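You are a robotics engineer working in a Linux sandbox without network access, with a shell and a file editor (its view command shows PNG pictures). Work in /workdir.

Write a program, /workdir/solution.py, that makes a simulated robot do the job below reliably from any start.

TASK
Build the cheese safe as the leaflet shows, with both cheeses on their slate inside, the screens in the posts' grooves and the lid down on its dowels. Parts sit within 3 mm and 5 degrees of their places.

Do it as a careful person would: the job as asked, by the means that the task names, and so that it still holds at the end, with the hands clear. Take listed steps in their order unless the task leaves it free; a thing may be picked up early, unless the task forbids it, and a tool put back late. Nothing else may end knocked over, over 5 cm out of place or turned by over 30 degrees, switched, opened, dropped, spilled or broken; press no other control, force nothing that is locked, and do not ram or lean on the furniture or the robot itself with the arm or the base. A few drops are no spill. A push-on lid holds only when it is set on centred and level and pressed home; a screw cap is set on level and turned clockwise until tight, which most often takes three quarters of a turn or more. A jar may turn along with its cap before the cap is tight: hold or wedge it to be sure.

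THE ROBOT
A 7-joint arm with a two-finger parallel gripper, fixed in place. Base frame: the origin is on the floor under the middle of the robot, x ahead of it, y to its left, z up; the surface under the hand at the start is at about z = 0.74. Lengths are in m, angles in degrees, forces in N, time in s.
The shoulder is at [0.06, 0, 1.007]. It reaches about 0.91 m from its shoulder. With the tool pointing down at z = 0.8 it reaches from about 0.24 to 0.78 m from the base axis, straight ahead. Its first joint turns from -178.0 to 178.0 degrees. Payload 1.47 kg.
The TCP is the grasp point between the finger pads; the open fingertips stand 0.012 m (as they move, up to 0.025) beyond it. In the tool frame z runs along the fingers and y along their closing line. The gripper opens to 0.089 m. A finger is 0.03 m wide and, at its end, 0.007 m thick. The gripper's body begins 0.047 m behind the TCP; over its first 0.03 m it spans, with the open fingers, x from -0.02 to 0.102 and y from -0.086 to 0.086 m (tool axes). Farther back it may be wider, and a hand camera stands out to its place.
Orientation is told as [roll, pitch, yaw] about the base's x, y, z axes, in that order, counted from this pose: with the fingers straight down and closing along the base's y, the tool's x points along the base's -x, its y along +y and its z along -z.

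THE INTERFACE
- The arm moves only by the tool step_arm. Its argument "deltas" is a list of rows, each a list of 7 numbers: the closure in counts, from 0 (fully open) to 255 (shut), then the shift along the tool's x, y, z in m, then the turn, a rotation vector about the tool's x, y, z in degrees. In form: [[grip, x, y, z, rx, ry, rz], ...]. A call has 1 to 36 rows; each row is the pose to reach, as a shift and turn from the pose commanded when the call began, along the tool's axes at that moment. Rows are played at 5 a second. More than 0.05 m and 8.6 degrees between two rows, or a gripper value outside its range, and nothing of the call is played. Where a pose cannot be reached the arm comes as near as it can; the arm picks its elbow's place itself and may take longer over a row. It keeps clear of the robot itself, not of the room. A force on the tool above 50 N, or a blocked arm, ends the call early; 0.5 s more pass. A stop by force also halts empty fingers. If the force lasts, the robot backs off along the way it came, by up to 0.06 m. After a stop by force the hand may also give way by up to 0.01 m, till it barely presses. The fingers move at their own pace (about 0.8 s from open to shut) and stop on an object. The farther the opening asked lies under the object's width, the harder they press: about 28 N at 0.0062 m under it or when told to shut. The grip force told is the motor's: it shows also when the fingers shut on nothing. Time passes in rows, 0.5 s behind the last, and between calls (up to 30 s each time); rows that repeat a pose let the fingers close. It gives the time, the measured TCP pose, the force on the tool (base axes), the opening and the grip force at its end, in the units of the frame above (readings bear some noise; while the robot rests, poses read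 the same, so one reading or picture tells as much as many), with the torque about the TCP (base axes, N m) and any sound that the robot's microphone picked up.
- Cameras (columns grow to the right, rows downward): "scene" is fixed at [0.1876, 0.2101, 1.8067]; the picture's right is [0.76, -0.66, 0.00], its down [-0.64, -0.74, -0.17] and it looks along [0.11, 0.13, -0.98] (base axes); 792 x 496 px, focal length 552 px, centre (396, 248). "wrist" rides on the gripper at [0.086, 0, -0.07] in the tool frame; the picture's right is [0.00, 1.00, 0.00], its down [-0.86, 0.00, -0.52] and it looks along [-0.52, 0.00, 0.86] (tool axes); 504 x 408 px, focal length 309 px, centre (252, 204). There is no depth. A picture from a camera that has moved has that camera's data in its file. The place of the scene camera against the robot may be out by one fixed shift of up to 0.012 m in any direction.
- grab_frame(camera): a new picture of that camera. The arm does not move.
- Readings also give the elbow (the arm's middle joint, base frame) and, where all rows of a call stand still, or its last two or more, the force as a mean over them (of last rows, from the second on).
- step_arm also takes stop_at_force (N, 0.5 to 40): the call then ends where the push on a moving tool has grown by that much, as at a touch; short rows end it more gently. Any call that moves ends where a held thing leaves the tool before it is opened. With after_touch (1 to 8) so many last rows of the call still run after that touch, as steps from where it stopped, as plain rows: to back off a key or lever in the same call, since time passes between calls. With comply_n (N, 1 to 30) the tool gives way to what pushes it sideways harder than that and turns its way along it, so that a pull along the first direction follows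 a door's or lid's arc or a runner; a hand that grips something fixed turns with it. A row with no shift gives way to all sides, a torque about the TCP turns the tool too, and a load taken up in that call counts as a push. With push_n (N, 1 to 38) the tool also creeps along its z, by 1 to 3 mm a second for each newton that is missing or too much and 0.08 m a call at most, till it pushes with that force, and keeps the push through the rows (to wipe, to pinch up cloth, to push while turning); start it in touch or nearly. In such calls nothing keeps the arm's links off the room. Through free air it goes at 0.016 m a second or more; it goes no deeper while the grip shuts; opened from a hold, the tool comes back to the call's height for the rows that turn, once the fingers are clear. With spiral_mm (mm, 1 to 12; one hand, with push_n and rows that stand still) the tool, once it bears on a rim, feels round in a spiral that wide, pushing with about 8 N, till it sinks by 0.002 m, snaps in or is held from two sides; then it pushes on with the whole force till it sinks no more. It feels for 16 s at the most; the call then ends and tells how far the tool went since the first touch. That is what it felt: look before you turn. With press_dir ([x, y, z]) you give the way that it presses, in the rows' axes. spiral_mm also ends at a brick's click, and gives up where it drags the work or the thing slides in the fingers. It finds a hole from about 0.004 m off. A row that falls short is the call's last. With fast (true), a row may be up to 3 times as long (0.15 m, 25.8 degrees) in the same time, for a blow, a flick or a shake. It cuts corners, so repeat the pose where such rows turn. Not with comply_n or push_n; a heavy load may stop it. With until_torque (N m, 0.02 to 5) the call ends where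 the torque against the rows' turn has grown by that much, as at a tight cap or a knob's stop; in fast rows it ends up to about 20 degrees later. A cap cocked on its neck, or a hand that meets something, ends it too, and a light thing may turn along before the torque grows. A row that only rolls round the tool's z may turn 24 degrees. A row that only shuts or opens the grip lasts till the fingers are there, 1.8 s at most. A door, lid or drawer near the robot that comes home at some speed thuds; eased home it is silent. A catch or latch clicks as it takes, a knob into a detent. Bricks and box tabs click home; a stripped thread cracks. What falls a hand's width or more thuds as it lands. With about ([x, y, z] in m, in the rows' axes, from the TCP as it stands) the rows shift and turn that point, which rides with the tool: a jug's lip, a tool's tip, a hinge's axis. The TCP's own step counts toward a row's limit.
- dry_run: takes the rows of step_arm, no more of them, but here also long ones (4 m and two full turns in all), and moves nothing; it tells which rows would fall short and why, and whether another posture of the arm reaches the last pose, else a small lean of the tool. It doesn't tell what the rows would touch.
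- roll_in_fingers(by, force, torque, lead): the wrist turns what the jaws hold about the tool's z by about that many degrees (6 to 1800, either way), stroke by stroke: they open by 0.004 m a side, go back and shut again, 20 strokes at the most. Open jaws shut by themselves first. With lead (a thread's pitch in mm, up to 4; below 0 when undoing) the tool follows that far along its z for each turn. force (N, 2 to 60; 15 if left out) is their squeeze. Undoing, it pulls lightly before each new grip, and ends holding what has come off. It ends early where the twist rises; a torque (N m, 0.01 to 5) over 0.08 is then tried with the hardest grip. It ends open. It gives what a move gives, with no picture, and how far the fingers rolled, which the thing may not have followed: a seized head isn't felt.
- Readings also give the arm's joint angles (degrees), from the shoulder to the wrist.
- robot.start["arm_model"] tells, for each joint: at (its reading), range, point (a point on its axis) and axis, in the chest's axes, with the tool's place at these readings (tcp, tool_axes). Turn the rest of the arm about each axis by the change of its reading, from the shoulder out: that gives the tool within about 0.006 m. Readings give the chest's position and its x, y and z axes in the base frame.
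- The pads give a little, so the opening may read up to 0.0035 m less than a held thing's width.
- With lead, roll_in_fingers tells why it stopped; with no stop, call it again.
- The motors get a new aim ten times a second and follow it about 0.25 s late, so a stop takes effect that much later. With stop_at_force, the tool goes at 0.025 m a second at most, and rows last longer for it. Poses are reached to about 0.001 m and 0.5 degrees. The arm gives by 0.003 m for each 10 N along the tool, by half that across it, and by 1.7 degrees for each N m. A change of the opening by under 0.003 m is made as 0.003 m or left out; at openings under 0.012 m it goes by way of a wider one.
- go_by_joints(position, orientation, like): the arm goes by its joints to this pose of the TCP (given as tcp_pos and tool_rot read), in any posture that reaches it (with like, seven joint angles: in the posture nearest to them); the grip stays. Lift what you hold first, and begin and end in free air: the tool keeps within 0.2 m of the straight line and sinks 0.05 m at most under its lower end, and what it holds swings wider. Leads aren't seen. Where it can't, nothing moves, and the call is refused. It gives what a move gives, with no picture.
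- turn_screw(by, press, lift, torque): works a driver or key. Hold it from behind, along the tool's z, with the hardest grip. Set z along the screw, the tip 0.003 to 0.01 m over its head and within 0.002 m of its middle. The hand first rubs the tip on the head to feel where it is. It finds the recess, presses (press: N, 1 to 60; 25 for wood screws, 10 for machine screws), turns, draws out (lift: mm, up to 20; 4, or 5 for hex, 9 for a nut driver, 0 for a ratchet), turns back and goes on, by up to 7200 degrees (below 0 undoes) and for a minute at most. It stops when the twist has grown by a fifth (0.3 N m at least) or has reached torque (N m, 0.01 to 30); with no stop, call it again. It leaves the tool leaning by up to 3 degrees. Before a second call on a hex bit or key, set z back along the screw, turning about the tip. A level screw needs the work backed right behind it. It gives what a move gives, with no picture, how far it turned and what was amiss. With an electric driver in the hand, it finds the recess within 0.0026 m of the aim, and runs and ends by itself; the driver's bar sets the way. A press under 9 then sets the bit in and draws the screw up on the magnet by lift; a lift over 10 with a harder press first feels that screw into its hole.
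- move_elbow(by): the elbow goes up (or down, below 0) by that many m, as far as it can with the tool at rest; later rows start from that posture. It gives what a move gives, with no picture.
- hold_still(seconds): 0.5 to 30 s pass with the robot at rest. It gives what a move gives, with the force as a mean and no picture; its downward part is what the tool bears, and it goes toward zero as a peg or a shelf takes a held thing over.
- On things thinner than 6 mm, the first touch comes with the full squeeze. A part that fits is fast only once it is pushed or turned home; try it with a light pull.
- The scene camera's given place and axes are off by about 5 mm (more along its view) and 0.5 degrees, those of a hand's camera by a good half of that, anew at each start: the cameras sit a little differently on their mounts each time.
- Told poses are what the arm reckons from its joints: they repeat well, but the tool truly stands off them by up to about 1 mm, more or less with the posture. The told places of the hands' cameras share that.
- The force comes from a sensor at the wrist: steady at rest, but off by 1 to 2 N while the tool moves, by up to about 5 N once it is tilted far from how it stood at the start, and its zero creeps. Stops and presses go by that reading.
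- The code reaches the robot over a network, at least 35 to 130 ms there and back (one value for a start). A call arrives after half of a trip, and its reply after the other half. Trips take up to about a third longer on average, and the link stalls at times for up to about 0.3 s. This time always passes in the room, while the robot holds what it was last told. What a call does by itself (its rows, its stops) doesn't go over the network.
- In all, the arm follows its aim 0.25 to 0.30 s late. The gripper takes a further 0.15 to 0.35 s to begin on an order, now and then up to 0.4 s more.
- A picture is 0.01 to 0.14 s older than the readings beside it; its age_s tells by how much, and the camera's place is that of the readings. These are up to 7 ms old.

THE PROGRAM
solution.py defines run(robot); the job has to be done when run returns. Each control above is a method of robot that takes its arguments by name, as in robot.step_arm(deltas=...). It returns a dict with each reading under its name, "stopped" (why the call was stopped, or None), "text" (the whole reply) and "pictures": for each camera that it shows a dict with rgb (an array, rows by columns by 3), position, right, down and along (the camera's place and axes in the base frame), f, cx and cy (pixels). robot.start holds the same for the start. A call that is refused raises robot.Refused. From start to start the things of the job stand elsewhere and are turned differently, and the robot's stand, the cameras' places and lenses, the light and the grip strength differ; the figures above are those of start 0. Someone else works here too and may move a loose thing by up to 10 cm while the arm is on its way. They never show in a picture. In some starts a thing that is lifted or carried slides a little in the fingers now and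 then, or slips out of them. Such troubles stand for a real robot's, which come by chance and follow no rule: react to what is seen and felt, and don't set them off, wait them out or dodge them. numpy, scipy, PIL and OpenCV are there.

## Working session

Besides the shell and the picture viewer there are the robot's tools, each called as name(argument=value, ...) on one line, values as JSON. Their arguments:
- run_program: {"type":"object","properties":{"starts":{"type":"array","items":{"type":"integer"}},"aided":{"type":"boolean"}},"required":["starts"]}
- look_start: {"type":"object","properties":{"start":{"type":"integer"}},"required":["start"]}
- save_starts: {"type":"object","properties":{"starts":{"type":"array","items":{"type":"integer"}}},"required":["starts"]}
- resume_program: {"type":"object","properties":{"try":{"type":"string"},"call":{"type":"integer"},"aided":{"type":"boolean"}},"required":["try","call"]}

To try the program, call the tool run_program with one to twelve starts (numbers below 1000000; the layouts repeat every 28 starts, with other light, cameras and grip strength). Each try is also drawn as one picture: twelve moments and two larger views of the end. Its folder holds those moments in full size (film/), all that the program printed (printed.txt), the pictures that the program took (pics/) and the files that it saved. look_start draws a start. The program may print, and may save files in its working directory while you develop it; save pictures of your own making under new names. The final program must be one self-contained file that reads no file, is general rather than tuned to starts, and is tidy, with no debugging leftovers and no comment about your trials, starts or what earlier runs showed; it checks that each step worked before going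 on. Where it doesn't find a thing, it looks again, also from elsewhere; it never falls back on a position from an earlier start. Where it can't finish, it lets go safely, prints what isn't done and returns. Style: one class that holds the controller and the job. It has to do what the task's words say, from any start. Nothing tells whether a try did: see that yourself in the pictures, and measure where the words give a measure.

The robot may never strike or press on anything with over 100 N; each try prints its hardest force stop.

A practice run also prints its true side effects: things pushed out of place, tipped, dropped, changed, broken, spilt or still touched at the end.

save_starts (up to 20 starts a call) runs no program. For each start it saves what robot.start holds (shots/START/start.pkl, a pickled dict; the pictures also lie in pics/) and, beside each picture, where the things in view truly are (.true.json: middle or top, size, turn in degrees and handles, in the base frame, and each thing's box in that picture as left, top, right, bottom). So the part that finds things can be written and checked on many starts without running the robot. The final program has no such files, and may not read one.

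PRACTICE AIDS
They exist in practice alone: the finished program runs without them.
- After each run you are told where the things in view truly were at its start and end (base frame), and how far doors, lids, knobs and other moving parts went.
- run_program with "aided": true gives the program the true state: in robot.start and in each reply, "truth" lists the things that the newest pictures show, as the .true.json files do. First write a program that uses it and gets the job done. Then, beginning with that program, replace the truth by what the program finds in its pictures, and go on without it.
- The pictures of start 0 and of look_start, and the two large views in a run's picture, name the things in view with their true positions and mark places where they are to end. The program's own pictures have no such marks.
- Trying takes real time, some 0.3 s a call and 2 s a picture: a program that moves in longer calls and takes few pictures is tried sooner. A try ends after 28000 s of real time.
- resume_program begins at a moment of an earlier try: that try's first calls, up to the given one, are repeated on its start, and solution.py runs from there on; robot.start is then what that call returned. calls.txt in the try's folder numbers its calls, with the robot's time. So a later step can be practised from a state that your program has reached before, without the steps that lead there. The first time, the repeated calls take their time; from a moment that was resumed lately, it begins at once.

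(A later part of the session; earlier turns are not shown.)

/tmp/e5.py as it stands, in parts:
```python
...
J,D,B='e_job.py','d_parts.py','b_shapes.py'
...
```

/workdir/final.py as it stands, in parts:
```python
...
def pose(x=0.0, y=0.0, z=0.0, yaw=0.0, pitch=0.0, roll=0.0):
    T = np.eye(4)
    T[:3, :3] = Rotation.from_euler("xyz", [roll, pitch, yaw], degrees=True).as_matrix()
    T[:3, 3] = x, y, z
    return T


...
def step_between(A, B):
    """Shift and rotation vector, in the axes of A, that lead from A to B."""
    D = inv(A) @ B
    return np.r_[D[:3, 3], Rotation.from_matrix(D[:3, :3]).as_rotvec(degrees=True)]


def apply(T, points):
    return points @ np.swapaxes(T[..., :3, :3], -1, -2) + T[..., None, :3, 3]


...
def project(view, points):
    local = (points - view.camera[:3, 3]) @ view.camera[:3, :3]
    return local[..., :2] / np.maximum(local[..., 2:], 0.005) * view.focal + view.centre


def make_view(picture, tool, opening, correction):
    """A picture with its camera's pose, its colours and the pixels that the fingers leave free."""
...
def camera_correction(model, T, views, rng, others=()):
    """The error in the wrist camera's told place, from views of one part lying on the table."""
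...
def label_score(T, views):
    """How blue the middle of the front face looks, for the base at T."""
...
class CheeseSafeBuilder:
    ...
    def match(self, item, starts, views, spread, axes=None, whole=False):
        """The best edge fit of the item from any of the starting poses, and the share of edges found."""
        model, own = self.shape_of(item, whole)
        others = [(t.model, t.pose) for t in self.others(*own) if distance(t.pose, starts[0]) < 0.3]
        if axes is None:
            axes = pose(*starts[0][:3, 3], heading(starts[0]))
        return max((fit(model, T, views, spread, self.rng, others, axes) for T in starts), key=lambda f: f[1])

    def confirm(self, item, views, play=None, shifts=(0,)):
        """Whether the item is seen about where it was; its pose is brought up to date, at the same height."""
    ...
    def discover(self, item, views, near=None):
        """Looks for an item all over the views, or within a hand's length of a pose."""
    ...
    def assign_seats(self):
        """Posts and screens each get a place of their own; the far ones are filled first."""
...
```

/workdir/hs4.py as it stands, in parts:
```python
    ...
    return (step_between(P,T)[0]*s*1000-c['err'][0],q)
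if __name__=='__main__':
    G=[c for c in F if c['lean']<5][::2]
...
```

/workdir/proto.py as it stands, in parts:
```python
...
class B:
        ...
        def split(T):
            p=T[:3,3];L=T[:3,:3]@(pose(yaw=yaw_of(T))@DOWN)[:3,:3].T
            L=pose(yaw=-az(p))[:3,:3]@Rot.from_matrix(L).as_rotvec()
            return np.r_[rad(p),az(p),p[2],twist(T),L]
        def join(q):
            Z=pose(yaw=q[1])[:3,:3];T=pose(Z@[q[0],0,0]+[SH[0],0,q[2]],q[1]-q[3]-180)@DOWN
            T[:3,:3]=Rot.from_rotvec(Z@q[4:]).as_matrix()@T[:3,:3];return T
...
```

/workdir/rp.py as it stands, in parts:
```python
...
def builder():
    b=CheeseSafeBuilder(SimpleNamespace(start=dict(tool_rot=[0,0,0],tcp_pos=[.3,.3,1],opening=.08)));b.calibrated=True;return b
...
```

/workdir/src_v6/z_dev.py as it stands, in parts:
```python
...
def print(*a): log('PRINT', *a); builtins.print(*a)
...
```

run_program(starts=[101,102,103,104,105,106,107,108,109,110])

```text
start 101: the program ran to its end; ended at 566 s after 337 calls; force stops 0; side effects: none; picture: runs/047_start101/film.png
truly, at the start (base frame, m): cheese safe base middle [0.239, 0.426, 0.75], turned 151.0 degrees; grooved post middle [-0.022, 0.647, 0.818], turned -38.0 degrees; grooved post middle [0.024, 0.612, 0.818], turned -38.0 degrees; grooved post middle [0.07, 0.576, 0.818], turned -38.0 degrees; grooved post middle [0.116, 0.541, 0.818], turned -38.0 degrees; short screen middle [0.182, 0.627, 0.805], turned -30.0 degrees; short screen middle [0.202, 0.662, 0.805], turned -30.0 degrees; long screen middle [0.222, 0.696, 0.805], turned -30.0 degrees; long screen middle [0.242, 0.731, 0.805], turned -30.0 degrees; cheese slate middle [0.45, 0.29, 0.775], turned -23.0 degrees; round cheese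 middle [0.578, 0.334, 0.755], turned -58.0 degrees; square cheese middle [0.598, 0.175, 0.753], turned -58.0 degrees; cheese safe lid middle [0.476, 0.554, 0.762], turned 157.0 degrees; post holder middle [0.047, 0.594, 0.75], turned -38.0 degrees
truly, at the end (base frame, m): grooved post middle [0.282, 0.328, 0.818], turned -30.0 degrees; grooved post middle [0.345, 0.442, 0.818], turned -119.0 degrees; grooved post middle [0.196, 0.523, 0.818], turned -119.0 degrees; cheese safe lid middle [0.239, 0.425, 0.897], turned 151.0 degrees
The cheese safe is built.

start 102: the program ran to its end; ended at 612 s after 338 calls; force stops 0; side effects: none; picture: runs/047_start102/film.png
truly, at the start (base frame, m): cheese safe base middle [0.351, 0.382, 0.75], turned -129.0 degrees; grooved post middle [0.081, 0.629, 0.818], turned -78.0 degrees; grooved post middle [0.094, 0.573, 0.818], turned -78.0 degrees; grooved post middle [0.106, 0.516, 0.818], turned -78.0 degrees; grooved post middle [0.118, 0.46, 0.818], turned -78.0 degrees; short screen middle [0.241, 0.62, 0.805], turned -56.0 degrees; short screen middle [0.274, 0.643, 0.805], turned -56.0 degrees; long screen middle [0.307, 0.665, 0.805], turned -56.0 degrees; long screen middle [0.341, 0.688, 0.805], turned -56.0 degrees; cheese slate middle [0.387, 0.105, 0.775], turned -79.0 degrees; round cheese middle [0.391, -0.042, 0.755], turned 121.0 degrees; square cheese middle [0.485, -0.013, 0.753], turned -40.0 degrees; cheese safe lid middle [0.649, 0.215, 0.762], turned -54.0 degrees; post holder middle [0.1, 0.545, 0.75], turned -78.0 degrees; screen holder middle [0.291, 0.654, 0.754], turned -56.0 degrees
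truly, at the end (base frame, m): cheese safe base middle [0.351, 0.382, 0.75], turned -129.0 degrees; grooved post middle [0.348, 0.275, 0.818], turned -130.0 degrees; grooved post middle [0.247, 0.358, 0.818], turned -129.0 degrees; grooved post middle [0.456, 0.407, 0.818], turned -129.0 degrees; grooved post middle [0.355, 0.489, 0.818], turned -129.0 degrees; cheese safe lid middle [0.352, 0.382, 0.897], turned 51.0 degrees
The cheese safe is built.

start 103: the program ran to its end; ended at 565 s after 315 calls; force stops 0; side effects: none; picture: runs/047_start103/film.png
truly, at the start (base frame, m): cheese safe base middle [0.376, 0.391, 0.75], turned 53.0 degrees; grooved post middle [-0.008, 0.482, 0.818], turned -18.0 degrees; grooved post middle [0.047, 0.465, 0.818], turned -18.0 degrees; grooved post middle [0.102, 0.447, 0.818], turned -18.0 degrees; grooved post middle [0.157, 0.429, 0.818], turned -18.0 degrees; short screen middle [0.188, 0.526, 0.805], turned -48.0 degrees; short screen middle [0.218, 0.552, 0.805], turned -48.0 degrees; long screen middle [0.248, 0.579, 0.805], turned -48.0 degrees; long screen middle [0.277, 0.606, 0.805], turned -48.0 degrees; cheese slate middle [0.453, 0.17, 0.775], turned -33.0 degrees; round cheese middle [0.602, 0.132, 0.755], turned -126.0 degrees; square cheese middle [0.565, 0.036, 0.753], turned -134.0 degrees; cheese safe lid middle [0.63, 0.291, 0.762], turned -47.0 degrees; screen holder middle [0.233, 0.566, 0.754], turned -48.0 degrees; post holder middle [0.075, 0.456, 0.75], turned -18.0 degrees
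truly, at the end (base frame, m): cheese safe base middle [0.376, 0.391, 0.75], turned 53.0 degrees; grooved post middle [0.272, 0.362, 0.818], turned -37.0 degrees; grooved post middle [0.376, 0.284, 0.818], turned -127.0 degrees; grooved post middle [0.375, 0.498, 0.818], turned -127.0 degrees; grooved post middle [0.479, 0.42, 0.818], turned -127.0 degrees; cheese safe lid middle [0.377, 0.391, 0.897], turned 53.0 degrees; cheese safe leaflet middle [0.543, 0.662, 0.873], turned -29.0 degrees
The cheese safe is built.

start 104: the program ran to its end; ended at 635 s after 345 calls; force stops 0; side effects: none; picture: runs/047_start104/film.png
truly, at the start (base frame, m): cheese safe base middle [0.338, 0.505, 0.75], turned 39.0 degrees; grooved post middle [-0.001, 0.525, 0.818], turned -48.0 degrees; grooved post middle [0.037, 0.482, 0.818], turned -48.0 degrees; grooved post middle [0.076, 0.438, 0.818], turned -48.0 degrees; grooved post middle [0.114, 0.395, 0.818], turned -48.0 degrees; short screen middle [0.181, 0.648, 0.805], turned -45.0 degrees; short screen middle [0.209, 0.677, 0.805], turned -45.0 degrees; long screen middle [0.237, 0.705, 0.805], turned -45.0 degrees; long screen middle [0.266, 0.734, 0.805], turned -45.0 degrees; cheese slate middle [0.428, 0.122, 0.775], turned 139.0 degrees; round cheese middle [0.403, 0.345, 0.755], turned 136.0 degrees; square cheese middle [0.249, 0.283, 0.753], turned 55.0 degrees; cheese safe lid middle [0.54, 0.256, 0.762], turned -45.0 degrees; post holder middle [0.057, 0.46, 0.75], turned -48.0 degrees; cheese safe leaflet middle [0.598, 0.618, 0.873], turned -52.0 degrees
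truly, at the end (base frame, m): cheese safe base middle [0.338, 0.506, 0.75], turned 39.0 degrees; grooved post middle [0.312, 0.402, 0.818], turned -51.0 degrees; grooved post middle [0.231, 0.504, 0.818], turned -142.0 degrees; grooved post middle [0.445, 0.508, 0.818], turned -141.0 degrees; grooved post middle [0.364, 0.61, 0.818], turned -142.0 degrees; short screen middle [0.272, 0.453, 0.817], turned -52.0 degrees; cheese safe lid middle [0.338, 0.506, 0.897], turned 39.0 degrees; cheese safe leaflet middle [0.598, 0.618, 0.873], turned -52.0 degrees
The cheese safe is built.

start 105: the program ran to its end; ended at 758 s after 415 calls; force stops 0; side effects: none; picture: runs/047_start105/film.png
truly, at the start (base frame, m): cheese safe base middle [0.453, 0.357, 0.75], turned 15.0 degrees; grooved post middle [0.168, 0.626, 0.818], turned -51.0 degrees; grooved post middle [0.205, 0.58, 0.818], turned -51.0 degrees; grooved post middle [0.241, 0.535, 0.818], turned -51.0 degrees; grooved post middle [0.277, 0.49, 0.818], turned -51.0 degrees; short screen middle [0.365, 0.552, 0.805], turned -36.0 degrees; short screen middle [0.389, 0.585, 0.805], turned -36.0 degrees; long screen middle [0.412, 0.617, 0.805], turned -36.0 degrees; long screen middle [0.436, 0.649, 0.805], turned -36.0 degrees; cheese slate middle [0.537, 0.147, 0.775], turned -29.0 degrees; round cheese middle [0.594, 0.022, 0.755], turned -20.0 degrees; square cheese middle [0.526, -0.049, 0.753], turned 91.0 degrees; cheese safe lid middle [0.768, 0.202, 0.762], turned -44.0 degrees; post holder middle [0.223, 0.558, 0.75], turned -51.0 degrees
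truly, at the end (base frame, m): cheese safe base middle [0.453, 0.357, 0.75], turned 15.0 degrees; grooved post middle [0.388, 0.272, 0.818], turned -75.0 degrees; grooved post middle [0.353, 0.397, 0.818], turned -164.0 degrees; grooved post middle [0.551, 0.317, 0.818], turned -165.0 degrees; grooved post middle [0.518, 0.442, 0.818], turned -165.0 degrees; cheese safe lid middle [0.452, 0.358, 0.897], turned 15.0 degrees
round cheese: the arm was stopped (stopped in row 9: the held thing left the tool; the commanded pose is now the measured one); trying again
square cheese: it has moved; trying again
short screen: it slipped out; trying again
The cheese safe is built.

start 106: the program ran to its end; ended at 600 s after 334 calls; force stops 0; side effects: none; picture: runs/047_start106/film.png
truly, at the start (base frame, m): cheese safe base middle [0.438, 0.396, 0.75], turned -101.0 degrees; grooved post middle [0.055, 0.543, 0.818], turned -49.0 degrees; grooved post middle [0.093, 0.499, 0.818], turned -49.0 degrees; grooved post middle [0.13, 0.455, 0.818], turned -49.0 degrees; grooved post middle [0.168, 0.411, 0.818], turned -49.0 degrees; short screen middle [0.201, 0.583, 0.805], turned -42.0 degrees; short screen middle [0.227, 0.613, 0.805], turned -42.0 degrees; long screen middle [0.254, 0.643, 0.805], turned -42.0 degrees; long screen middle [0.281, 0.672, 0.805], turned -42.0 degrees; cheese slate middle [0.477, 0.103, 0.775], turned -64.0 degrees; round cheese middle [0.622, 0.037, 0.755], turned -97.0 degrees; square cheese middle [0.733, 0.094, 0.753], turned -71.0 degrees; cheese safe lid middle [0.657, 0.235, 0.762], turned 45.0 degrees; post holder middle [0.111, 0.477, 0.75], turned -49.0 degrees; screen holder middle [0.241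, 0.628, 0.754], turned -42.0 degrees
truly, at the end (base frame, m): cheese safe base middle [0.438, 0.397, 0.75], turned -101.0 degrees; grooved post middle [0.358, 0.325, 0.818], turned -11.0 degrees; grooved post middle [0.486, 0.301, 0.818], turned -101.0 degrees; grooved post middle [0.39, 0.492, 0.818], turned -101.0 degrees; grooved post middle [0.517, 0.468, 0.818], turned -101.0 degrees; cheese safe lid middle [0.438, 0.397, 0.897], turned 79.0 degrees; cheese safe leaflet middle [0.681, 0.556, 0.873], turned -42.0 degrees
The cheese safe is built.

start 107: the program ran to its end; ended at 570 s after 326 calls; force stops 0; side effects: none; picture: runs/047_start107/film.png
truly, at the start (base frame, m): cheese safe base middle [0.262, 0.485, 0.75], turned 47.0 degrees; grooved post middle [-0.125, 0.576, 0.818], turned -20.0 degrees; grooved post middle [-0.07, 0.556, 0.818], turned -20.0 degrees; grooved post middle [-0.016, 0.536, 0.818], turned -20.0 degrees; grooved post middle [0.039, 0.516, 0.818], turned -20.0 degrees; short screen middle [0.103, 0.617, 0.805], turned -19.0 degrees; short screen middle [0.116, 0.655, 0.805], turned -19.0 degrees; long screen middle [0.129, 0.693, 0.805], turned -19.0 degrees; long screen middle [0.141, 0.73, 0.805], turned -19.0 degrees; cheese slate middle [0.42, 0.198, 0.775], turned 145.0 degrees; round cheese middle [0.576, 0.173, 0.755], turned -172.0 degrees; square cheese middle [0.663, 0.276, 0.753], turned -40.0 degrees; cheese safe lid middle [0.485, 0.398, 0.762], turned -123.0 degrees; post holder middle [-0.043, 0.546, 0.75], turned -20.0 degrees; screen holder middle [0.122, 0.674, 0.754], turned -19.0 degrees
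truly, at the end (base frame, m): cheese safe base middle [0.262, 0.484, 0.75], turned 47.0 degrees; grooved post middle [0.251, 0.378, 0.818], turned -43.0 degrees; grooved post middle [0.156, 0.466, 0.818], turned -132.0 degrees; grooved post middle [0.367, 0.502, 0.818], turned -133.0 degrees; grooved post middle [0.272, 0.591, 0.818], turned 47.0 degrees; short screen middle [0.204, 0.422, 0.817], turned -43.0 degrees; cheese safe lid middle [0.261, 0.485, 0.897], turned -133.0 degrees; cheese safe leaflet middle [0.544, 0.668, 0.873], turned -32.0 degrees
The cheese safe is built.

start 108: the program ran to its end; ended at 594 s after 323 calls; force stops 0; side effects: none; picture: runs/047_start108/film.png
truly, at the start (base frame, m): cheese safe base middle [0.348, 0.405, 0.75], turned 17.0 degrees; grooved post middle [0.002, 0.578, 0.818], turned -47.0 degrees; grooved post middle [0.041, 0.535, 0.818], turned -47.0 degrees; grooved post middle [0.081, 0.493, 0.818], turned -47.0 degrees; grooved post middle [0.12, 0.45, 0.818], turned -47.0 degrees; short screen middle [0.202, 0.655, 0.805], turned -57.0 degrees; short screen middle [0.235, 0.677, 0.805], turned -57.0 degrees; long screen middle [0.268, 0.699, 0.805], turned -57.0 degrees; long screen middle [0.302, 0.721, 0.805], turned -57.0 degrees; cheese slate middle [0.41, 0.218, 0.775], turned 39.0 degrees; round cheese middle [0.481, -0.04, 0.755], turned -171.0 degrees; square cheese middle [0.464, 0.116, 0.753], turned -55.0 degrees; cheese safe lid middle [0.653, 0.243, 0.762], turned -143.0 degrees
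truly, at the end (base frame, m): cheese safe base middle [0.348, 0.405, 0.75], turned 17.0 degrees; grooved post middle [0.286, 0.318, 0.818], turned -162.0 degrees; grooved post middle [0.247, 0.442, 0.818], turned -73.0 degrees; grooved post middle [0.449, 0.369, 0.818], turned -163.0 degrees; grooved post middle [0.41, 0.493, 0.818], turned -161.0 degrees; short screen middle [0.267, 0.38, 0.817], turned -72.0 degrees; cheese safe lid middle [0.348, 0.406, 0.897], turned -163.0 degrees; cheese safe leaflet middle [0.578, 0.642, 0.873], turned -44.0 degrees
The cheese safe is built.

start 109: the program ran to its end; ended at 628 s after 353 calls; force stops 0; side effects: none; picture: runs/047_start109/film.png
truly, at the start (base frame, m): cheese safe base middle [0.411, 0.454, 0.75], turned -92.0 degrees; grooved post middle [0.046, 0.657, 0.818], turned -37.0 degrees; grooved post middle [0.093, 0.621, 0.818], turned -37.0 degrees; grooved post middle [0.139, 0.586, 0.818], turned -37.0 degrees; grooved post middle [0.185, 0.551, 0.818], turned -37.0 degrees; short screen middle [0.242, 0.64, 0.805], turned -33.0 degrees; short screen middle [0.264, 0.674, 0.805], turned -33.0 degrees; long screen middle [0.286, 0.707, 0.805], turned -33.0 degrees; long screen middle [0.307, 0.741, 0.805], turned -33.0 degrees; cheese slate middle [0.453, 0.157, 0.775], turned -59.0 degrees; round cheese middle [0.548, 0.335, 0.755], turned 50.0 degrees; square cheese middle [0.547, 0.057, 0.753], turned -91.0 degrees; cheese safe lid middle [0.666, 0.219, 0.762], turned 117.0 degrees; post holder middle [0.116, 0.604, 0.75], turned -37.0 degrees; screen holder middle [0.275, 0.69, 0.754], turned -33.0 degrees
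truly, at the end (base frame, m): cheese safe base middle [0.411, 0.454, 0.75], turned -92.0 degrees; grooved post middle [0.344, 0.371, 0.818], turned -2.0 degrees; grooved post middle [0.474, 0.367, 0.818], turned 178.0 degrees; grooved post middle [0.349, 0.541, 0.818], turned -92.0 degrees; grooved post middle [0.478, 0.537, 0.818], turned -91.0 degrees; long screen middle [0.347, 0.456, 0.817], turned -92.0 degrees; cheese safe lid middle [0.411, 0.454, 0.897], turned -92.0 degrees; cheese safe leaflet middle [0.626, 0.667, 0.873], turned -46.0 degrees
The cheese safe is built.

start 110: the program ran to its end; ended at 602 s after 325 calls; force stops 0; side effects: none; picture: runs/047_start110/film.png
truly, at the start (base frame, m): cheese safe base middle [0.416, 0.488, 0.75], turned 130.0 degrees; grooved post middle [-0.014, 0.569, 0.818], turned -52.0 degrees; grooved post middle [0.022, 0.524, 0.818], turned -52.0 degrees; grooved post middle [0.057, 0.478, 0.818], turned -52.0 degrees; grooved post middle [0.093, 0.432, 0.818], turned -52.0 degrees; short screen middle [0.101, 0.624, 0.805], turned -39.0 degrees; short screen middle [0.126, 0.656, 0.805], turned -39.0 degrees; long screen middle [0.151, 0.687, 0.805], turned -39.0 degrees; long screen middle [0.176, 0.718, 0.805], turned -39.0 degrees; cheese slate middle [0.313, 0.293, 0.775], turned -172.0 degrees; round cheese middle [0.518, 0.112, 0.755], turned 118.0 degrees; square cheese middle [0.447, 0.067, 0.753], turned -144.0 degrees; cheese safe lid middle [0.636, 0.3, 0.762], turned -150.0 degrees; post holder middle [0.04, 0.501, 0.75], turned -52.0 degrees
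truly, at the end (base frame, m): cheese safe base middle [0.415, 0.487, 0.75], turned 130.0 degrees; grooved post middle [0.421, 0.38, 0.818], turned -50.0 degrees; grooved post middle [0.52, 0.464, 0.818], turned -140.0 degrees; grooved post middle [0.411, 0.594, 0.818], turned -139.0 degrees; cheese safe lid middle [0.416, 0.488, 0.897], turned -50.0 degrees; cheese safe leaflet middle [0.489, 0.718, 0.873], turned -40.0 degrees
The cheese safe is built.
```

```bash
cd /workdir; ls runs/047_start101 runs/047_start101/film; ls runs/047_start101/pics | tail -4; cat $(ls runs/047_start101/pics/*.json | tail -1); cat mont.py
```

```text
runs/047_start101:
calls.txt
film
film.png
pics
printed.txt
solution.py

runs/047_start101/film:
00_0s.png
01_34s.png
02_70s.png
03_94s.png
04_125s.png
05_160s.png
06_195s.png
07_248s.png
08_313s.png
09_389s.png
10_459s.png
11_566s.png
373_wrist.json
373_wrist.png
376_wrist.json
376_wrist.png
{"position": [0.3714, 0.3421, 1.0499], "right": [-0.5369, -0.8437, 0.0003], "down": [-0.7207, 0.4588, 0.5196], "along": [-0.4385, 0.2787, -0.8544], "f": 309.1, "cx": 252.0, "cy": 204.0, "age_s": 0.029}import sys,cv2,numpy as np,os
# mont.py out cols scale files
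out,cols,sc=sys.argv[1],int(sys.argv[2]),float(sys.argv[3])
ims=[]
for f in sys.argv[4:]:
    im=cv2.imread(f); im=cv2.resize(im,None,fx=sc,fy=sc,interpolation=cv2.INTER_CUBIC if sc>1 else cv2.INTER_AREA)
    cv2.putText(im,os.path.basename(f)[:-4],(5,18),0,0.6,(0,255,0),2); ims.append(im)
h=max(i.shape[0] for i in ims); w=max(i.shape[1] for i in ims)
ims=[cv2.copyMakeBorder(i,0,h-i.shape[0],0,w-i.shape[1],0) for i in ims]
while len(ims)%cols: ims.append(ims[0]*0)
cv2.imwrite(out,np.vstack([np.hstack(ims[i:i+cols]) for i in range(0,len(ims),cols)]),[cv2.IMWRITE_JPEG_QUALITY,92])
```

```bash
cd /workdir && cat > verify.py <<'E'
"""measures the finished inside from the pictures of unaided tries"""
from rp import *
import json
from multiprocessing import Pool
CAM=pose(0.086,0,-0.07);CAM[:3,:3]=Rotation.from_matrix(np.c_[(0,1,0),(-.855,0,-.519),(-.519,0,.855)]).as_matrix()
def load(f,corr):
    p=json.load(open(f));p['rgb']=cv2.imread(f[:-5]+'.png')[...,::-1].copy()
    C=pose(*p['position']);C[:3,:3]=Rotation.from_matrix(np.c_[p['right'],p['down'],p['along']]).as_matrix()
    v=make_view(p,C@inv(CAM),0.0888,corr);v.rgb=p['rgb'];return v
def one(d):
    F=sorted(glob.glob(d+'/pics/*_wrist.json'));J=[json.load(open(f)) for f in F]
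    over=[k for k,j in enumerate(J) if j['along'][2]<-0.99 and j['position'][2]>1.19]
    b=builder();b.calibrated=False
    vs=[load(f,np.eye(4)) for f in F[over[0]:over[0]+8]]
    b.discover(b.base,vs[:5]);corr,b.base.pose,_=camera_correction(b.base.model,b.base.pose,vs,b.rng);b.calibrated=True
    for v in vs: v.camera=v.told@corr
    sc=[label_score(b.base.pose@pose(yaw=y),vs) for y in (0,180)];b.base.pose=b.base.pose@pose(yaw=180*int(np.argmax(sc)))
    base=b.base.pose
    tri=[k for k in over if k+2<len(F) and all(abs(J[k+i]['along'][2]+.855)<.03 and J[k+i]['position'][2]>1.04 for i in (1,2))
         and norm(np.mean([J[k+i]['position'][:2] for i in (1,2)],0)-base[:2,3])<.05]
    k=tri[-2];vs=[load(f,corr) for f in F[k:k+3]]
    for p in b.parts: p.pose=base
    b.assign_seats()
    for p in b.parts: p.pose=base@p.seats[0];p.carrier=b.base
    b.lid.pose=None;b.lid.carrier=None
    b.confirm(b.base,vs,(.005,.005,0,0,0,2));out=[]
    for p in b.parts[:-1]:
        t=b.base.pose@p.seats[0];T,q=b.match(p,[t],vs,(.003,.003,.003,1,1,2) if p.snug else (.004,.004,0,0,0,4));o=step_between(t,T)
        out.append((norm(o[:3])*1000,0 if p.name=='round cheese' else norm(o[3:]),q))
    o=np.array(out)
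    txt=f"{d[5:]:14s} label {abs(sc[0]-sc[1]):.1f} "+' '.join(f"{n} {o[s,0].max():.1f}mm/{o[s,1].max():.1f}d" for n,s in (('posts',slice(0,4)),('slate',4),('round',5),('square',6),('screens',slice(7,11))))+f" minq {o[:,2].min():.2f}"
    ims=[]
    for v,h in ((vs[0],130),):
        c=project(v,apply(b.base.pose,np.array([(0,0,.06)])))[0]
        ims.append(cv2.getRectSubPix(v.rgb,(2*h,2*h),tuple(map(float,c)))[...,::-1].copy())
    cv2.putText(ims[0],d.split('start')[1],(4,18),0,.6,(0,0,255),2)
    return txt,ims[0]
if __name__=='__main__':
    R=Pool(4).map(one,sys.argv[1:])
    for t,_ in R: print(t)
    I=[i for _,i in R]
    while len(I)%5: I.append(I[0]*0)
    cv2.imwrite('/tmp/m.jpg',np.vstack([np.hstack(I[i:i+5]) for i in range(0,len(I),5)]))
E
python verify.py runs/047_*
```

```text
047_start101   label 4.2 posts 0.8mm/0.8d slate 0.7mm/0.6d round 1.2mm/0.0d square 1.7mm/0.2d screens 2.0mm/0.4d minq 0.85
047_start102   label 3.0 posts 0.9mm/1.0d slate 0.4mm/0.0d round 0.7mm/0.0d square 1.5mm/0.1d screens 3.4mm/1.6d minq 0.85
047_start103   label 3.8 posts 1.2mm/0.7d slate 0.5mm/0.3d round 0.7mm/0.0d square 0.8mm/0.4d screens 0.9mm/0.4d minq 0.81
047_start104   label 3.0 posts 0.4mm/0.8d slate 1.3mm/0.1d round 0.1mm/0.0d square 0.4mm/0.6d screens 1.3mm/0.4d minq 0.79
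047_start105   label 4.0 posts 0.8mm/0.8d slate 0.5mm/0.3d round 1.2mm/0.0d square 1.2mm/0.0d screens 1.4mm/0.3d minq 0.82
047_start106   label 3.9 posts 0.8mm/2.2d slate 0.8mm/0.6d round 1.2mm/0.0d square 1.0mm/0.6d screens 1.7mm/0.5d minq 0.75
047_start107   label 3.0 posts 0.7mm/1.0d slate 0.8mm/0.1d round 0.5mm/0.0d square 0.3mm/0.7d screens 1.2mm/0.3d minq 0.83
047_start108   label 3.7 posts 1.2mm/0.7d slate 0.7mm/0.0d round 0.1mm/0.0d square 0.4mm/0.2d screens 1.5mm/0.4d minq 0.85
047_start109   label 3.5 posts 1.3mm/2.3d slate 1.5mm/0.4d round 1.6mm/0.0d square 1.0mm/0.2d screens 2.4mm/0.4d minq 0.78
047_start110   label 2.9 posts 0.4mm/0.7d slate 0.6mm/0.1d round 0.2mm/0.0d square 0.7mm/0.6d screens 1.5mm/0.5d minq 0.82
```

View /tmp/m.jpg

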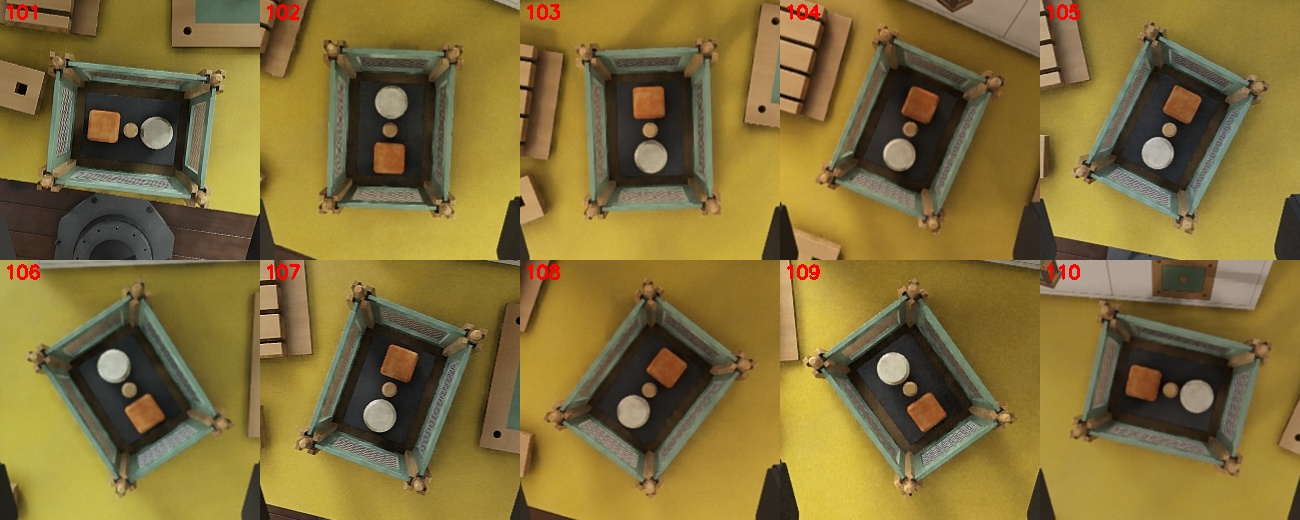

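```bash
cd /workdir && cat > /tmp/v2.py <<'E'
import sys; sys.path.insert(0,'/workdir')
src=open('/workdir/verify.py').read().split("if __name__")[0].replace("    o=np.array(out)\n","    return b,vs,[load(f,corr) for f in F[tri[-1]:tri[-1]+3]]\n")
exec(src)
b,vs,ve=one('runs/047_start102')
for p in b.screens:
    t=b.base.pose@p.seats[0]
    for rep in range(4):
        T,q=b.match(p,[t],vs,(.003,.003,.003,1,1,2))
        print(p.name,(p.seats[0][:2,3]*1000).round(),'foot',step_between(t,T)[:3]*1000,'top',step_between(t@pose(z=.113),T@pose(z=.113))[:3]*1000,round(q,2))
ims=[]
for v in vs:
    c=project(v,apply(b.base.pose,np.array([(0,0,.07)])))[0];h=110 if v is vs[0] else 190
    ims.append(cv2.resize(cv2.getRectSubPix(v.rgb,(2*h,2*h),tuple(map(float,c)))[...,::-1],(620,620),interpolation=cv2.INTER_CUBIC))
im=np.hstack(ims);cv2.imwrite('/tmp/m.jpg',(255*(im/255.)**.65).astype(np.uint8))
E
python /tmp/v2.py
```

```text
short screen [-85.   0.] foot [0.48 0.05 0.71] top [0.8  0.37 0.71] 0.9
short screen [-85.   0.] foot [0.46 0.05 0.7 ] top [0.84 0.37 0.7 ] 0.9
short screen [-85.   0.] foot [0.47 0.05 0.72] top [0.8  0.37 0.72] 0.91
short screen [-85.   0.] foot [0.48 0.05 0.71] top [0.8  0.37 0.71] 0.9
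short screen [85.  0.] foot [-0.41 -0.34  0.31] top [ 0.31 -0.33  0.3 ] 0.8
short screen [85.  0.] foot [-0.41 -0.34  0.3 ] top [ 0.32 -0.33  0.3 ] 0.8
short screen [85.  0.] foot [-0.38 -0.34  0.32] top [ 0.32 -0.33  0.32] 0.79
short screen [85.  0.] foot [-0.75 -3.27  0.34] top [ 0.28 -0.3   0.3 ] 0.85
long screen [  0. -65.] foot [0.86 0.11 0.65] top [0.6  0.26 0.65] 0.89
long screen [  0. -65.] foot [0.89 0.11 0.65] top [0.65 0.25 0.65] 0.89
long screen [  0. -65.] foot [0.89 0.11 0.65] top [0.64 0.25 0.65] 0.89
long screen [  0. -65.] foot [0.86 0.11 0.65] top [0.6  0.26 0.65] 0.89
long screen [ 0. 65.] foot [0.53 1.03 0.39] top [0.7  1.13 0.39] 0.87
long screen [ 0. 65.] foot [0.53 1.03 0.39] top [0.7  1.13 0.39] 0.87
long screen [ 0. 65.] foot [0.53 1.03 0.39] top [0.7  1.13 0.39] 0.87
long screen [ 0. 65.] foot [0.54 1.03 0.39] top [0.71 1.13 0.39] 0.87
```

View /tmp/m.jpg

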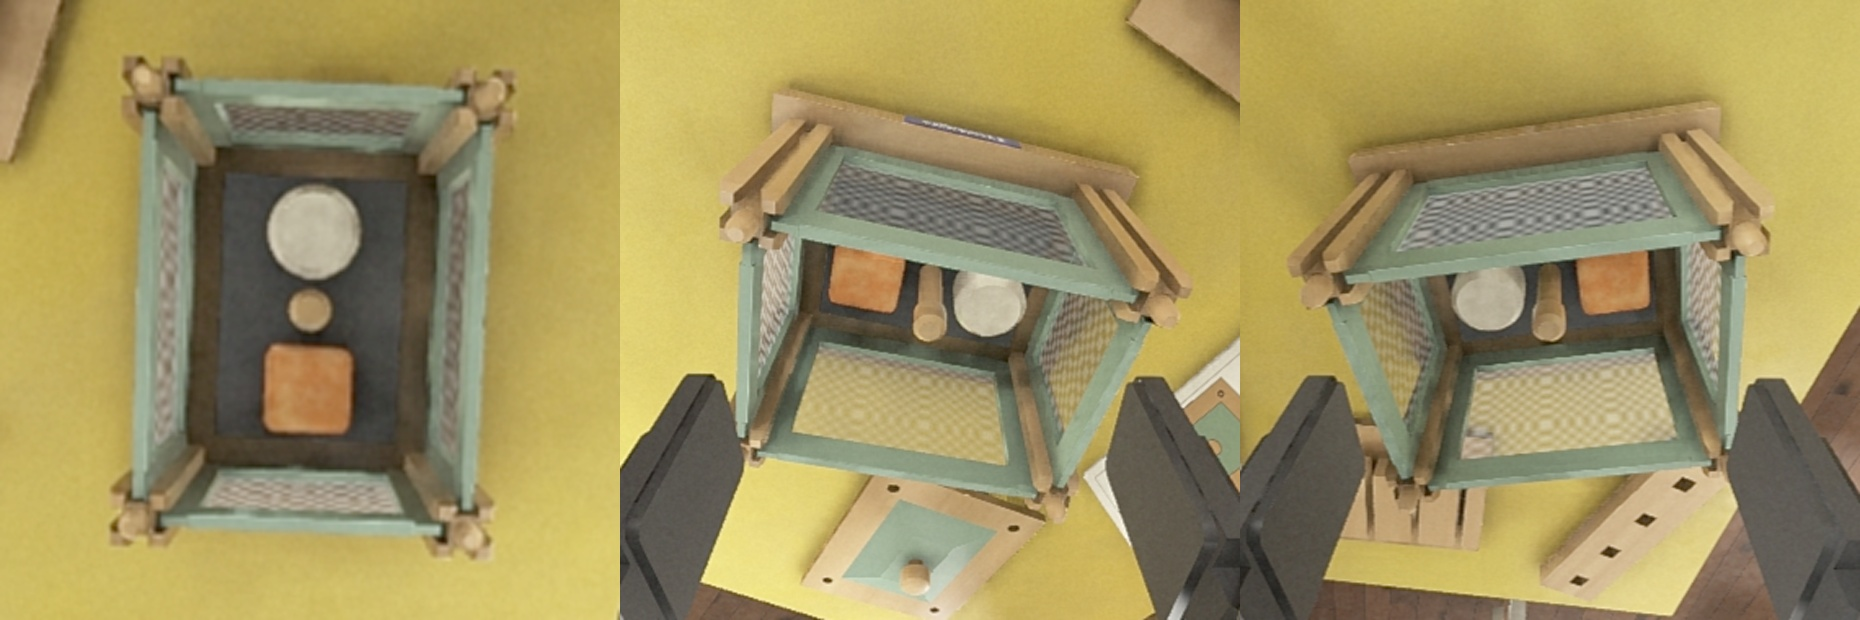

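run_program(starts=[111,112,113,114,115,116,117,118,119])

```text
start 111: the program ran to its end; ended at 642 s after 362 calls; force stops 0; side effects: none; picture: runs/048_start111/film.png
truly, at the start (base frame, m): cheese safe base middle [0.444, 0.266, 0.75], turned 35.0 degrees; grooved post middle [0.153, 0.501, 0.818], turned -61.0 degrees; grooved post middle [0.181, 0.45, 0.818], turned -61.0 degrees; grooved post middle [0.208, 0.399, 0.818], turned -61.0 degrees; grooved post middle [0.236, 0.348, 0.818], turned -61.0 degrees; short screen middle [0.323, 0.544, 0.805], turned -38.0 degrees; short screen middle [0.348, 0.575, 0.805], turned -38.0 degrees; long screen middle [0.372, 0.607, 0.805], turned -38.0 degrees; long screen middle [0.396, 0.639, 0.805], turned -38.0 degrees; cheese slate middle [0.479, 0.038, 0.775], turned -58.0 degrees; round cheese middle [0.371, 0.098, 0.755], turned 34.0 degrees; square cheese middle [0.53, -0.085, 0.753], turned -175.0 degrees; cheese safe lid middle [0.699, 0.071, 0.762], turned 22.0 degrees
truly, at the end (base frame, m): cheese safe base middle [0.443, 0.265, 0.75], turned 35.0 degrees; grooved post middle [0.336, 0.27, 0.818], turned -56.0 degrees; grooved post middle [0.411, 0.163, 0.818], turned -145.0 degrees; grooved post middle [0.475, 0.367, 0.818], turned -144.0 degrees; grooved post middle [0.55, 0.261, 0.818], turned 35.0 degrees; cheese safe lid middle [0.443, 0.266, 0.897], turned 35.0 degrees
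square cheese: the arm was stopped (stopped in row 4: the held thing left the tool; the commanded pose is now the measured one); trying again
lid: it has moved; trying again
The cheese safe is built.

start 112: the program ran to its end; ended at 622 s after 341 calls; force stops 0; side effects: none; picture: runs/048_start112/film.png
truly, at the start (base frame, m): cheese safe base middle [0.383, 0.409, 0.75], turned 159.0 degrees; grooved post middle [0.017, 0.567, 0.818], turned -45.0 degrees; grooved post middle [0.058, 0.527, 0.818], turned -45.0 degrees; grooved post middle [0.099, 0.486, 0.818], turned -45.0 degrees; grooved post middle [0.14, 0.445, 0.818], turned -45.0 degrees; short screen middle [0.148, 0.592, 0.805], turned -48.0 degrees; short screen middle [0.178, 0.619, 0.805], turned -48.0 degrees; long screen middle [0.208, 0.645, 0.805], turned -48.0 degrees; long screen middle [0.237, 0.672, 0.805], turned -48.0 degrees; cheese slate middle [0.434, 0.145, 0.775], turned 33.0 degrees; round cheese middle [0.495, 0.008, 0.755], turned 113.0 degrees; square cheese middle [0.638, 0.083, 0.753], turned 57.0 degrees; cheese safe lid middle [0.599, 0.25, 0.762], turned -48.0 degrees; post holder middle [0.079, 0.506, 0.75], turned -45.0 degrees; screen holder middle [0.193, 0.632, 0.754], turned -48.0 degrees; cheese safe leaflet middle [0.488, 0.685, 0.873], turned -53.0 degrees
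truly, at the end (base frame, m): cheese safe base middle [0.383, 0.408, 0.75], turned 158.0 degrees; grooved post middle [0.28, 0.379, 0.818], turned -22.0 degrees; grooved post middle [0.438, 0.316, 0.818], turned -112.0 degrees; grooved post middle [0.328, 0.5, 0.818], turned -112.0 degrees; grooved post middle [0.485, 0.437, 0.818], turned -112.0 degrees; short screen middle [0.461, 0.378, 0.817], turned 69.0 degrees; long screen middle [0.359, 0.347, 0.817], turned 158.0 degrees; cheese slate middle [0.383, 0.409, 0.795], turned 159.0 degrees; round cheese middle [0.419, 0.394, 0.781], turned 125.0 degrees; square cheese middle [0.347, 0.423, 0.779], turned 69.0 degrees; cheese safe lid middle [0.383, 0.409, 0.897], turned -21.0 degrees; cheese safe leaflet middle [0.488, 0.685, 0.873], turned -53.0 degrees
The cheese safe is built.

start 113: the program ran to its end; ended at 595 s after 334 calls; force stops 0; side effects: none; picture: runs/048_start113/film.png
truly, at the start (base frame, m): cheese safe base middle [0.317, 0.478, 0.75], turned -125.0 degrees; grooved post middle [-0.016, 0.6, 0.818], turned -43.0 degrees; grooved post middle [0.027, 0.561, 0.818], turned -43.0 degrees; grooved post middle [0.069, 0.522, 0.818], turned -43.0 degrees; grooved post middle [0.112, 0.482, 0.818], turned -43.0 degrees; short screen middle [0.053, 0.669, 0.805], turned -32.0 degrees; short screen middle [0.074, 0.703, 0.805], turned -32.0 degrees; long screen middle [0.095, 0.737, 0.805], turned -32.0 degrees; long screen middle [0.116, 0.771, 0.805], turned -32.0 degrees; cheese slate middle [0.377, 0.25, 0.775], turned -52.0 degrees; round cheese middle [0.598, 0.195, 0.755], turned 156.0 degrees; square cheese middle [0.478, 0.13, 0.753], turned 72.0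 degrees; cheese safe lid middle [0.524, 0.343, 0.762], turned -39.0 degrees; post holder middle [0.048, 0.541, 0.75], turned -43.0 degrees; cheese safe leaflet middle [0.498, 0.691, 0.873], turned -43.0 degrees; screen holder middle [0.084, 0.72, 0.754], turned -32.0 degrees
truly, at the end (base frame, m): cheese safe base middle [0.317, 0.478, 0.75], turned -125.0 degrees; grooved post middle [0.321, 0.371, 0.818], turned -35.0 degrees; grooved post middle [0.215, 0.445, 0.818], turned -126.0 degrees; grooved post middle [0.419, 0.51, 0.818], turned -126.0 degrees; grooved post middle [0.312, 0.585, 0.818], turned -125.0 degrees; cheese safe lid middle [0.317, 0.478, 0.897], turned 55.0 degrees; cheese safe leaflet middle [0.498, 0.691, 0.873], turned -43.0 degrees
The cheese safe is built.

start 114: the program ran to its end; ended at 654 s after 372 calls; force stops 0; side effects: none; picture: runs/048_start114/film.png
truly, at the start (base frame, m): cheese safe base middle [0.446, 0.338, 0.75], turned -139.0 degrees; grooved post middle [0.163, 0.556, 0.818], turned -58.0 degrees; grooved post middle [0.193, 0.506, 0.818], turned -58.0 degrees; grooved post middle [0.224, 0.457, 0.818], turned -58.0 degrees; grooved post middle [0.254, 0.408, 0.818], turned -58.0 degrees; short screen middle [0.34, 0.542, 0.805], turned -33.0 degrees; short screen middle [0.362, 0.576, 0.805], turned -33.0 degrees; long screen middle [0.384, 0.609, 0.805], turned -33.0 degrees; long screen middle [0.406, 0.643, 0.805], turned -33.0 degrees; cheese slate middle [0.604, 0.166, 0.775], turned -45.0 degrees; round cheese middle [0.567, 0.022, 0.755], turned -171.0 degrees; square cheese middle [0.433, 0.121, 0.753], turned -83.0 degrees; cheese safe lid middle [0.816,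 0.24, 0.762], turned -150.0 degrees; post holder middle [0.208, 0.482, 0.75], turned -58.0 degrees; screen holder middle [0.373, 0.592, 0.754], turned -33.0 degrees
truly, at the end (base frame, m): cheese safe base middle [0.446, 0.338, 0.75], turned -139.0 degrees; grooved post middle [0.339, 0.331, 0.818], turned -48.0 degrees; grooved post middle [0.425, 0.234, 0.818], turned -139.0 degrees; grooved post middle [0.467, 0.444, 0.818], turned -139.0 degrees; grooved post middle [0.553, 0.346, 0.818], turned 41.0 degrees; short screen middle [0.509, 0.395, 0.817], turned -49.0 degrees; short screen middle [0.382, 0.283, 0.817], turned -48.0 degrees; long screen middle [0.49, 0.29, 0.817], turned 41.0 degrees; long screen middle [0.403, 0.388, 0.817], turned 42.0 degrees; cheese slate middle [0.447, 0.339, 0.795], turned 42.0 degrees; round cheese middle [0.475, 0.364, 0.781], turned -88.0 degrees; square cheese middle [0.417, 0.313, 0.779], turned -48.0 degrees; cheese safe lid middle [0.446, 0.339, 0.897], turned -138.0 degrees
round cheese: the arm was stopped (stopped in row 12: the held thing left the tool; the commanded pose is now the measured one); trying again
The cheese safe is built.

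start 115: the program ran to its end; ended at 597 s after 332 calls; force stops 0; side effects: none; picture: runs/048_start115/film.png
truly, at the start (base frame, m): cheese safe base middle [0.363, 0.437, 0.75], turned -108.0 degrees; grooved post middle [-0.001, 0.61, 0.818], turned -57.0 degrees; grooved post middle [0.031, 0.562, 0.818], turned -57.0 degrees; grooved post middle [0.062, 0.513, 0.818], turned -57.0 degrees; grooved post middle [0.094, 0.464, 0.818], turned -57.0 degrees; short screen middle [0.2, 0.617, 0.805], turned -44.0 degrees; short screen middle [0.228, 0.646, 0.805], turned -44.0 degrees; long screen middle [0.256, 0.675, 0.805], turned -44.0 degrees; long screen middle [0.284, 0.703, 0.805], turned -44.0 degrees; cheese slate middle [0.408, 0.133, 0.775], turned -58.0 degrees; round cheese middle [0.184, 0.304, 0.755], turned 130.0 degrees; square cheese middle [0.479, 0.011, 0.753], turned -21.0 degrees; cheese safe lid middle [0.592, 0.193, 0.762], turned -48.0 degrees; screen holder middle [0.242, 0.66, 0.754], turned -44.0 degrees; post holder middle [0.047, 0.537, 0.75], turned -57.0 degrees; cheese safe leaflet middle [0.535, 0.685, 0.873], turned -54.0 degrees
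truly, at the end (base frame, m): cheese safe base middle [0.363, 0.437, 0.75], turned -108.0 degrees; grooved post middle [0.275, 0.376, 0.818], turned -108.0 degrees; grooved post middle [0.398, 0.336, 0.818], turned -108.0 degrees; grooved post middle [0.327, 0.538, 0.818], turned -108.0 degrees; grooved post middle [0.45, 0.498, 0.818], turned -108.0 degrees; long screen middle [0.302, 0.457, 0.817], turned -108.0 degrees; cheese safe lid middle [0.363, 0.437, 0.897], turned 72.0 degrees; cheese safe leaflet middle [0.535, 0.685, 0.873], turned -54.0 degrees
The cheese safe is built.

start 116: the program ran to its end; ended at 621 s after 352 calls; force stops 0; side effects: none; picture: runs/048_start116/film.png
truly, at the start (base frame, m): cheese safe base middle [0.409, 0.398, 0.75], turned 145.0 degrees; grooved post middle [0.089, 0.619, 0.818], turned -40.0 degrees; grooved post middle [0.134, 0.582, 0.818], turned -40.0 degrees; grooved post middle [0.178, 0.545, 0.818], turned -40.0 degrees; grooved post middle [0.223, 0.508, 0.818], turned -40.0 degrees; short screen middle [0.256, 0.616, 0.805], turned -60.0 degrees; short screen middle [0.291, 0.636, 0.805], turned -60.0 degrees; long screen middle [0.326, 0.656, 0.805], turned -60.0 degrees; long screen middle [0.36, 0.676, 0.805], turned -60.0 degrees; cheese slate middle [0.417, 0.131, 0.775], turned -63.0 degrees; round cheese middle [0.323, 0.227, 0.755], turned 0.0 degrees; square cheese middle [0.516, -0.043, 0.753], turned -148.0 degrees; cheese safe lid middle [0.613, 0.206, 0.762], turned -51.0 degrees; cheese safe leaflet middle [0.677, 0.505, 0.873], turned -59.0 degrees
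truly, at the end (base frame, m): cheese safe base middle [0.408, 0.397, 0.75], turned 145.0 degrees; grooved post middle [0.301, 0.393, 0.818], turned -35.0 degrees; grooved post middle [0.44, 0.295, 0.818], turned -125.0 degrees; grooved post middle [0.376, 0.499, 0.818], turned -126.0 degrees; grooved post middle [0.515, 0.401, 0.818], turned -125.0 degrees; long screen middle [0.369, 0.345, 0.817], turned 145.0 degrees; cheese safe lid middle [0.408, 0.398, 0.897], turned -35.0 degrees; cheese safe leaflet middle [0.677, 0.505, 0.873], turned -59.0 degrees
post: it slipped out; trying again
The cheese safe is built.

start 117: the program ran to its end; ended at 688 s after 379 calls; force stops 0; side effects: none; picture: runs/048_start117/film.png
truly, at the start (base frame, m): cheese safe base middle [0.486, 0.437, 0.75], turned -89.0 degrees; grooved post middle [0.099, 0.559, 0.818], turned -33.0 degrees; grooved post middle [0.147, 0.527, 0.818], turned -33.0 degrees; grooved post middle [0.196, 0.495, 0.818], turned -33.0 degrees; grooved post middle [0.244, 0.463, 0.818], turned -33.0 degrees; short screen middle [0.269, 0.622, 0.805], turned -22.0 degrees; short screen middle [0.284, 0.659, 0.805], turned -22.0 degrees; long screen middle [0.299, 0.696, 0.805], turned -22.0 degrees; long screen middle [0.314, 0.733, 0.805], turned -22.0 degrees; cheese slate middle [0.553, 0.125, 0.775], turned -111.0 degrees; round cheese middle [0.416, 0.248, 0.755], turned 22.0 degrees; square cheese middle [0.668, 0.062, 0.753], turned 47.0 degrees; cheese safe lid middle [0.724, 0.232, 0.762], turned -40.0 degrees; post holder middle [0.172, 0.511, 0.75], turned -33.0 degrees
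truly, at the end (base frame, m): cheese safe base middle [0.486, 0.437, 0.75], turned -89.0 degrees; grooved post middle [0.421, 0.351, 0.818], turned -90.0 degrees; grooved post middle [0.552, 0.352, 0.818], turned 180.0 degrees; grooved post middle [0.42, 0.521, 0.818], turned -88.0 degrees; grooved post middle [0.55, 0.522, 0.818], turned -89.0 degrees; long screen middle [0.421, 0.436, 0.817], turned -89.0 degrees; cheese safe lid middle [0.486, 0.436, 0.897], turned 91.0 degrees; cheese safe leaflet middle [0.752, 0.589, 0.873], turned -45.0 degrees
square cheese: the arm was stopped (stopped in row 16: the held thing left the tool; the commanded pose is now the measured one); trying again
The cheese safe is built.

start 118: the program ran to its end; ended at 610 s after 348 calls; force stops 0; side effects: none; picture: runs/048_start118/film.png
truly, at the start (base frame, m): cheese safe base middle [0.46, 0.313, 0.75], turned -155.0 degrees; grooved post middle [0.116, 0.541, 0.818], turned -46.0 degrees; grooved post middle [0.156, 0.499, 0.818], turned -46.0 degrees; grooved post middle [0.196, 0.458, 0.818], turned -46.0 degrees; grooved post middle [0.236, 0.416, 0.818], turned -46.0 degrees; short screen middle [0.252, 0.538, 0.805], turned -49.0 degrees; short screen middle [0.283, 0.564, 0.805], turned -49.0 degrees; long screen middle [0.313, 0.59, 0.805], turned -49.0 degrees; long screen middle [0.343, 0.616, 0.805], turned -49.0 degrees; cheese slate middle [0.474, 0.075, 0.775], turned -55.0 degrees; round cheese middle [0.553, -0.107, 0.755], turned 106.0 degrees; square cheese middle [0.588, -0.037, 0.753], turned 137.0 degrees; cheese safe lid middle [0.699, 0.132, 0.762], turned -72.0 degrees
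truly, at the end (base frame, m): cheese safe base middle [0.46, 0.313, 0.75], turned -155.0 degrees; grooved post middle [0.411, 0.217, 0.818], turned -66.0 degrees; grooved post middle [0.355, 0.335, 0.818], turned -155.0 degrees; grooved post middle [0.565, 0.29, 0.818], turned -155.0 degrees; grooved post middle [0.509, 0.407, 0.818], turned 26.0 degrees; short screen middle [0.537, 0.349, 0.817], turned 115.0 degrees; short screen middle [0.383, 0.276, 0.817], turned -65.0 degrees; long screen middle [0.433, 0.371, 0.817], turned -155.0 degrees; long screen middle [0.488, 0.254, 0.817], turned -155.0 degrees; cheese slate middle [0.46, 0.313, 0.795], turned 25.0 degrees; square cheese middle [0.425, 0.295, 0.779], turned 116.0 degrees; cheese safe lid middle [0.46, 0.313, 0.897], turned 25.0 degrees; cheese safe leaflet middle [0.567, 0.577, 0.873], turned -51.0 degrees
slate: the arm was stopped (stopped in row 5: the held thing left the tool; the commanded pose is now the measured one); trying again
The cheese safe is built.

start 119: the program ran to its end; ended at 656 s after 375 calls; force stops 0; side effects: none; picture: runs/048_start119/film.png
truly, at the start (base frame, m): cheese safe base middle [0.367, 0.481, 0.75], turned 5.0 degrees; grooved post middle [-0.01, 0.614, 0.818], turned -46.0 degrees; grooved post middle [0.03, 0.572, 0.818], turned -46.0 degrees; grooved post middle [0.07, 0.53, 0.818], turned -46.0 degrees; grooved post middle [0.11, 0.488, 0.818], turned -46.0 degrees; short screen middle [0.109, 0.677, 0.805], turned -51.0 degrees; short screen middle [0.141, 0.702, 0.805], turned -51.0 degrees; long screen middle [0.172, 0.727, 0.805], turned -51.0 degrees; long screen middle [0.203, 0.752, 0.805], turned -51.0 degrees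; cheese slate middle [0.427, 0.216, 0.775], turned -43.0 degrees; round cheese middle [0.408, 0.107, 0.755], turned 138.0 degrees; square cheese middle [0.504, 0.055, 0.753], turned -42.0 degrees; cheese safe lid middle [0.632, 0.267, 0.762], turned -136.0 degrees; post holder middle [0.05, 0.551, 0.75], turned -46.0 degrees
truly, at the end (base frame, m): cheese safe base middle [0.367, 0.481, 0.75], turned 5.0 degrees; grooved post middle [0.287, 0.409, 0.818], turned 5.0 degrees; grooved post middle [0.457, 0.424, 0.818], turned -175.0 degrees; grooved post middle [0.277, 0.539, 0.818], turned -85.0 degrees; grooved post middle [0.447, 0.553, 0.818], turned -85.0 degrees; long screen middle [0.372, 0.417, 0.817], turned -175.0 degrees; cheese safe lid middle [0.367, 0.481, 0.897], turned 5.0 degrees; cheese safe leaflet middle [0.666, 0.581, 0.873], turned -46.0 degrees
round cheese: the arm was stopped (stopped in row 13: the held thing left the tool; the commanded pose is now the measured one); trying again
The cheese safe is built.
```

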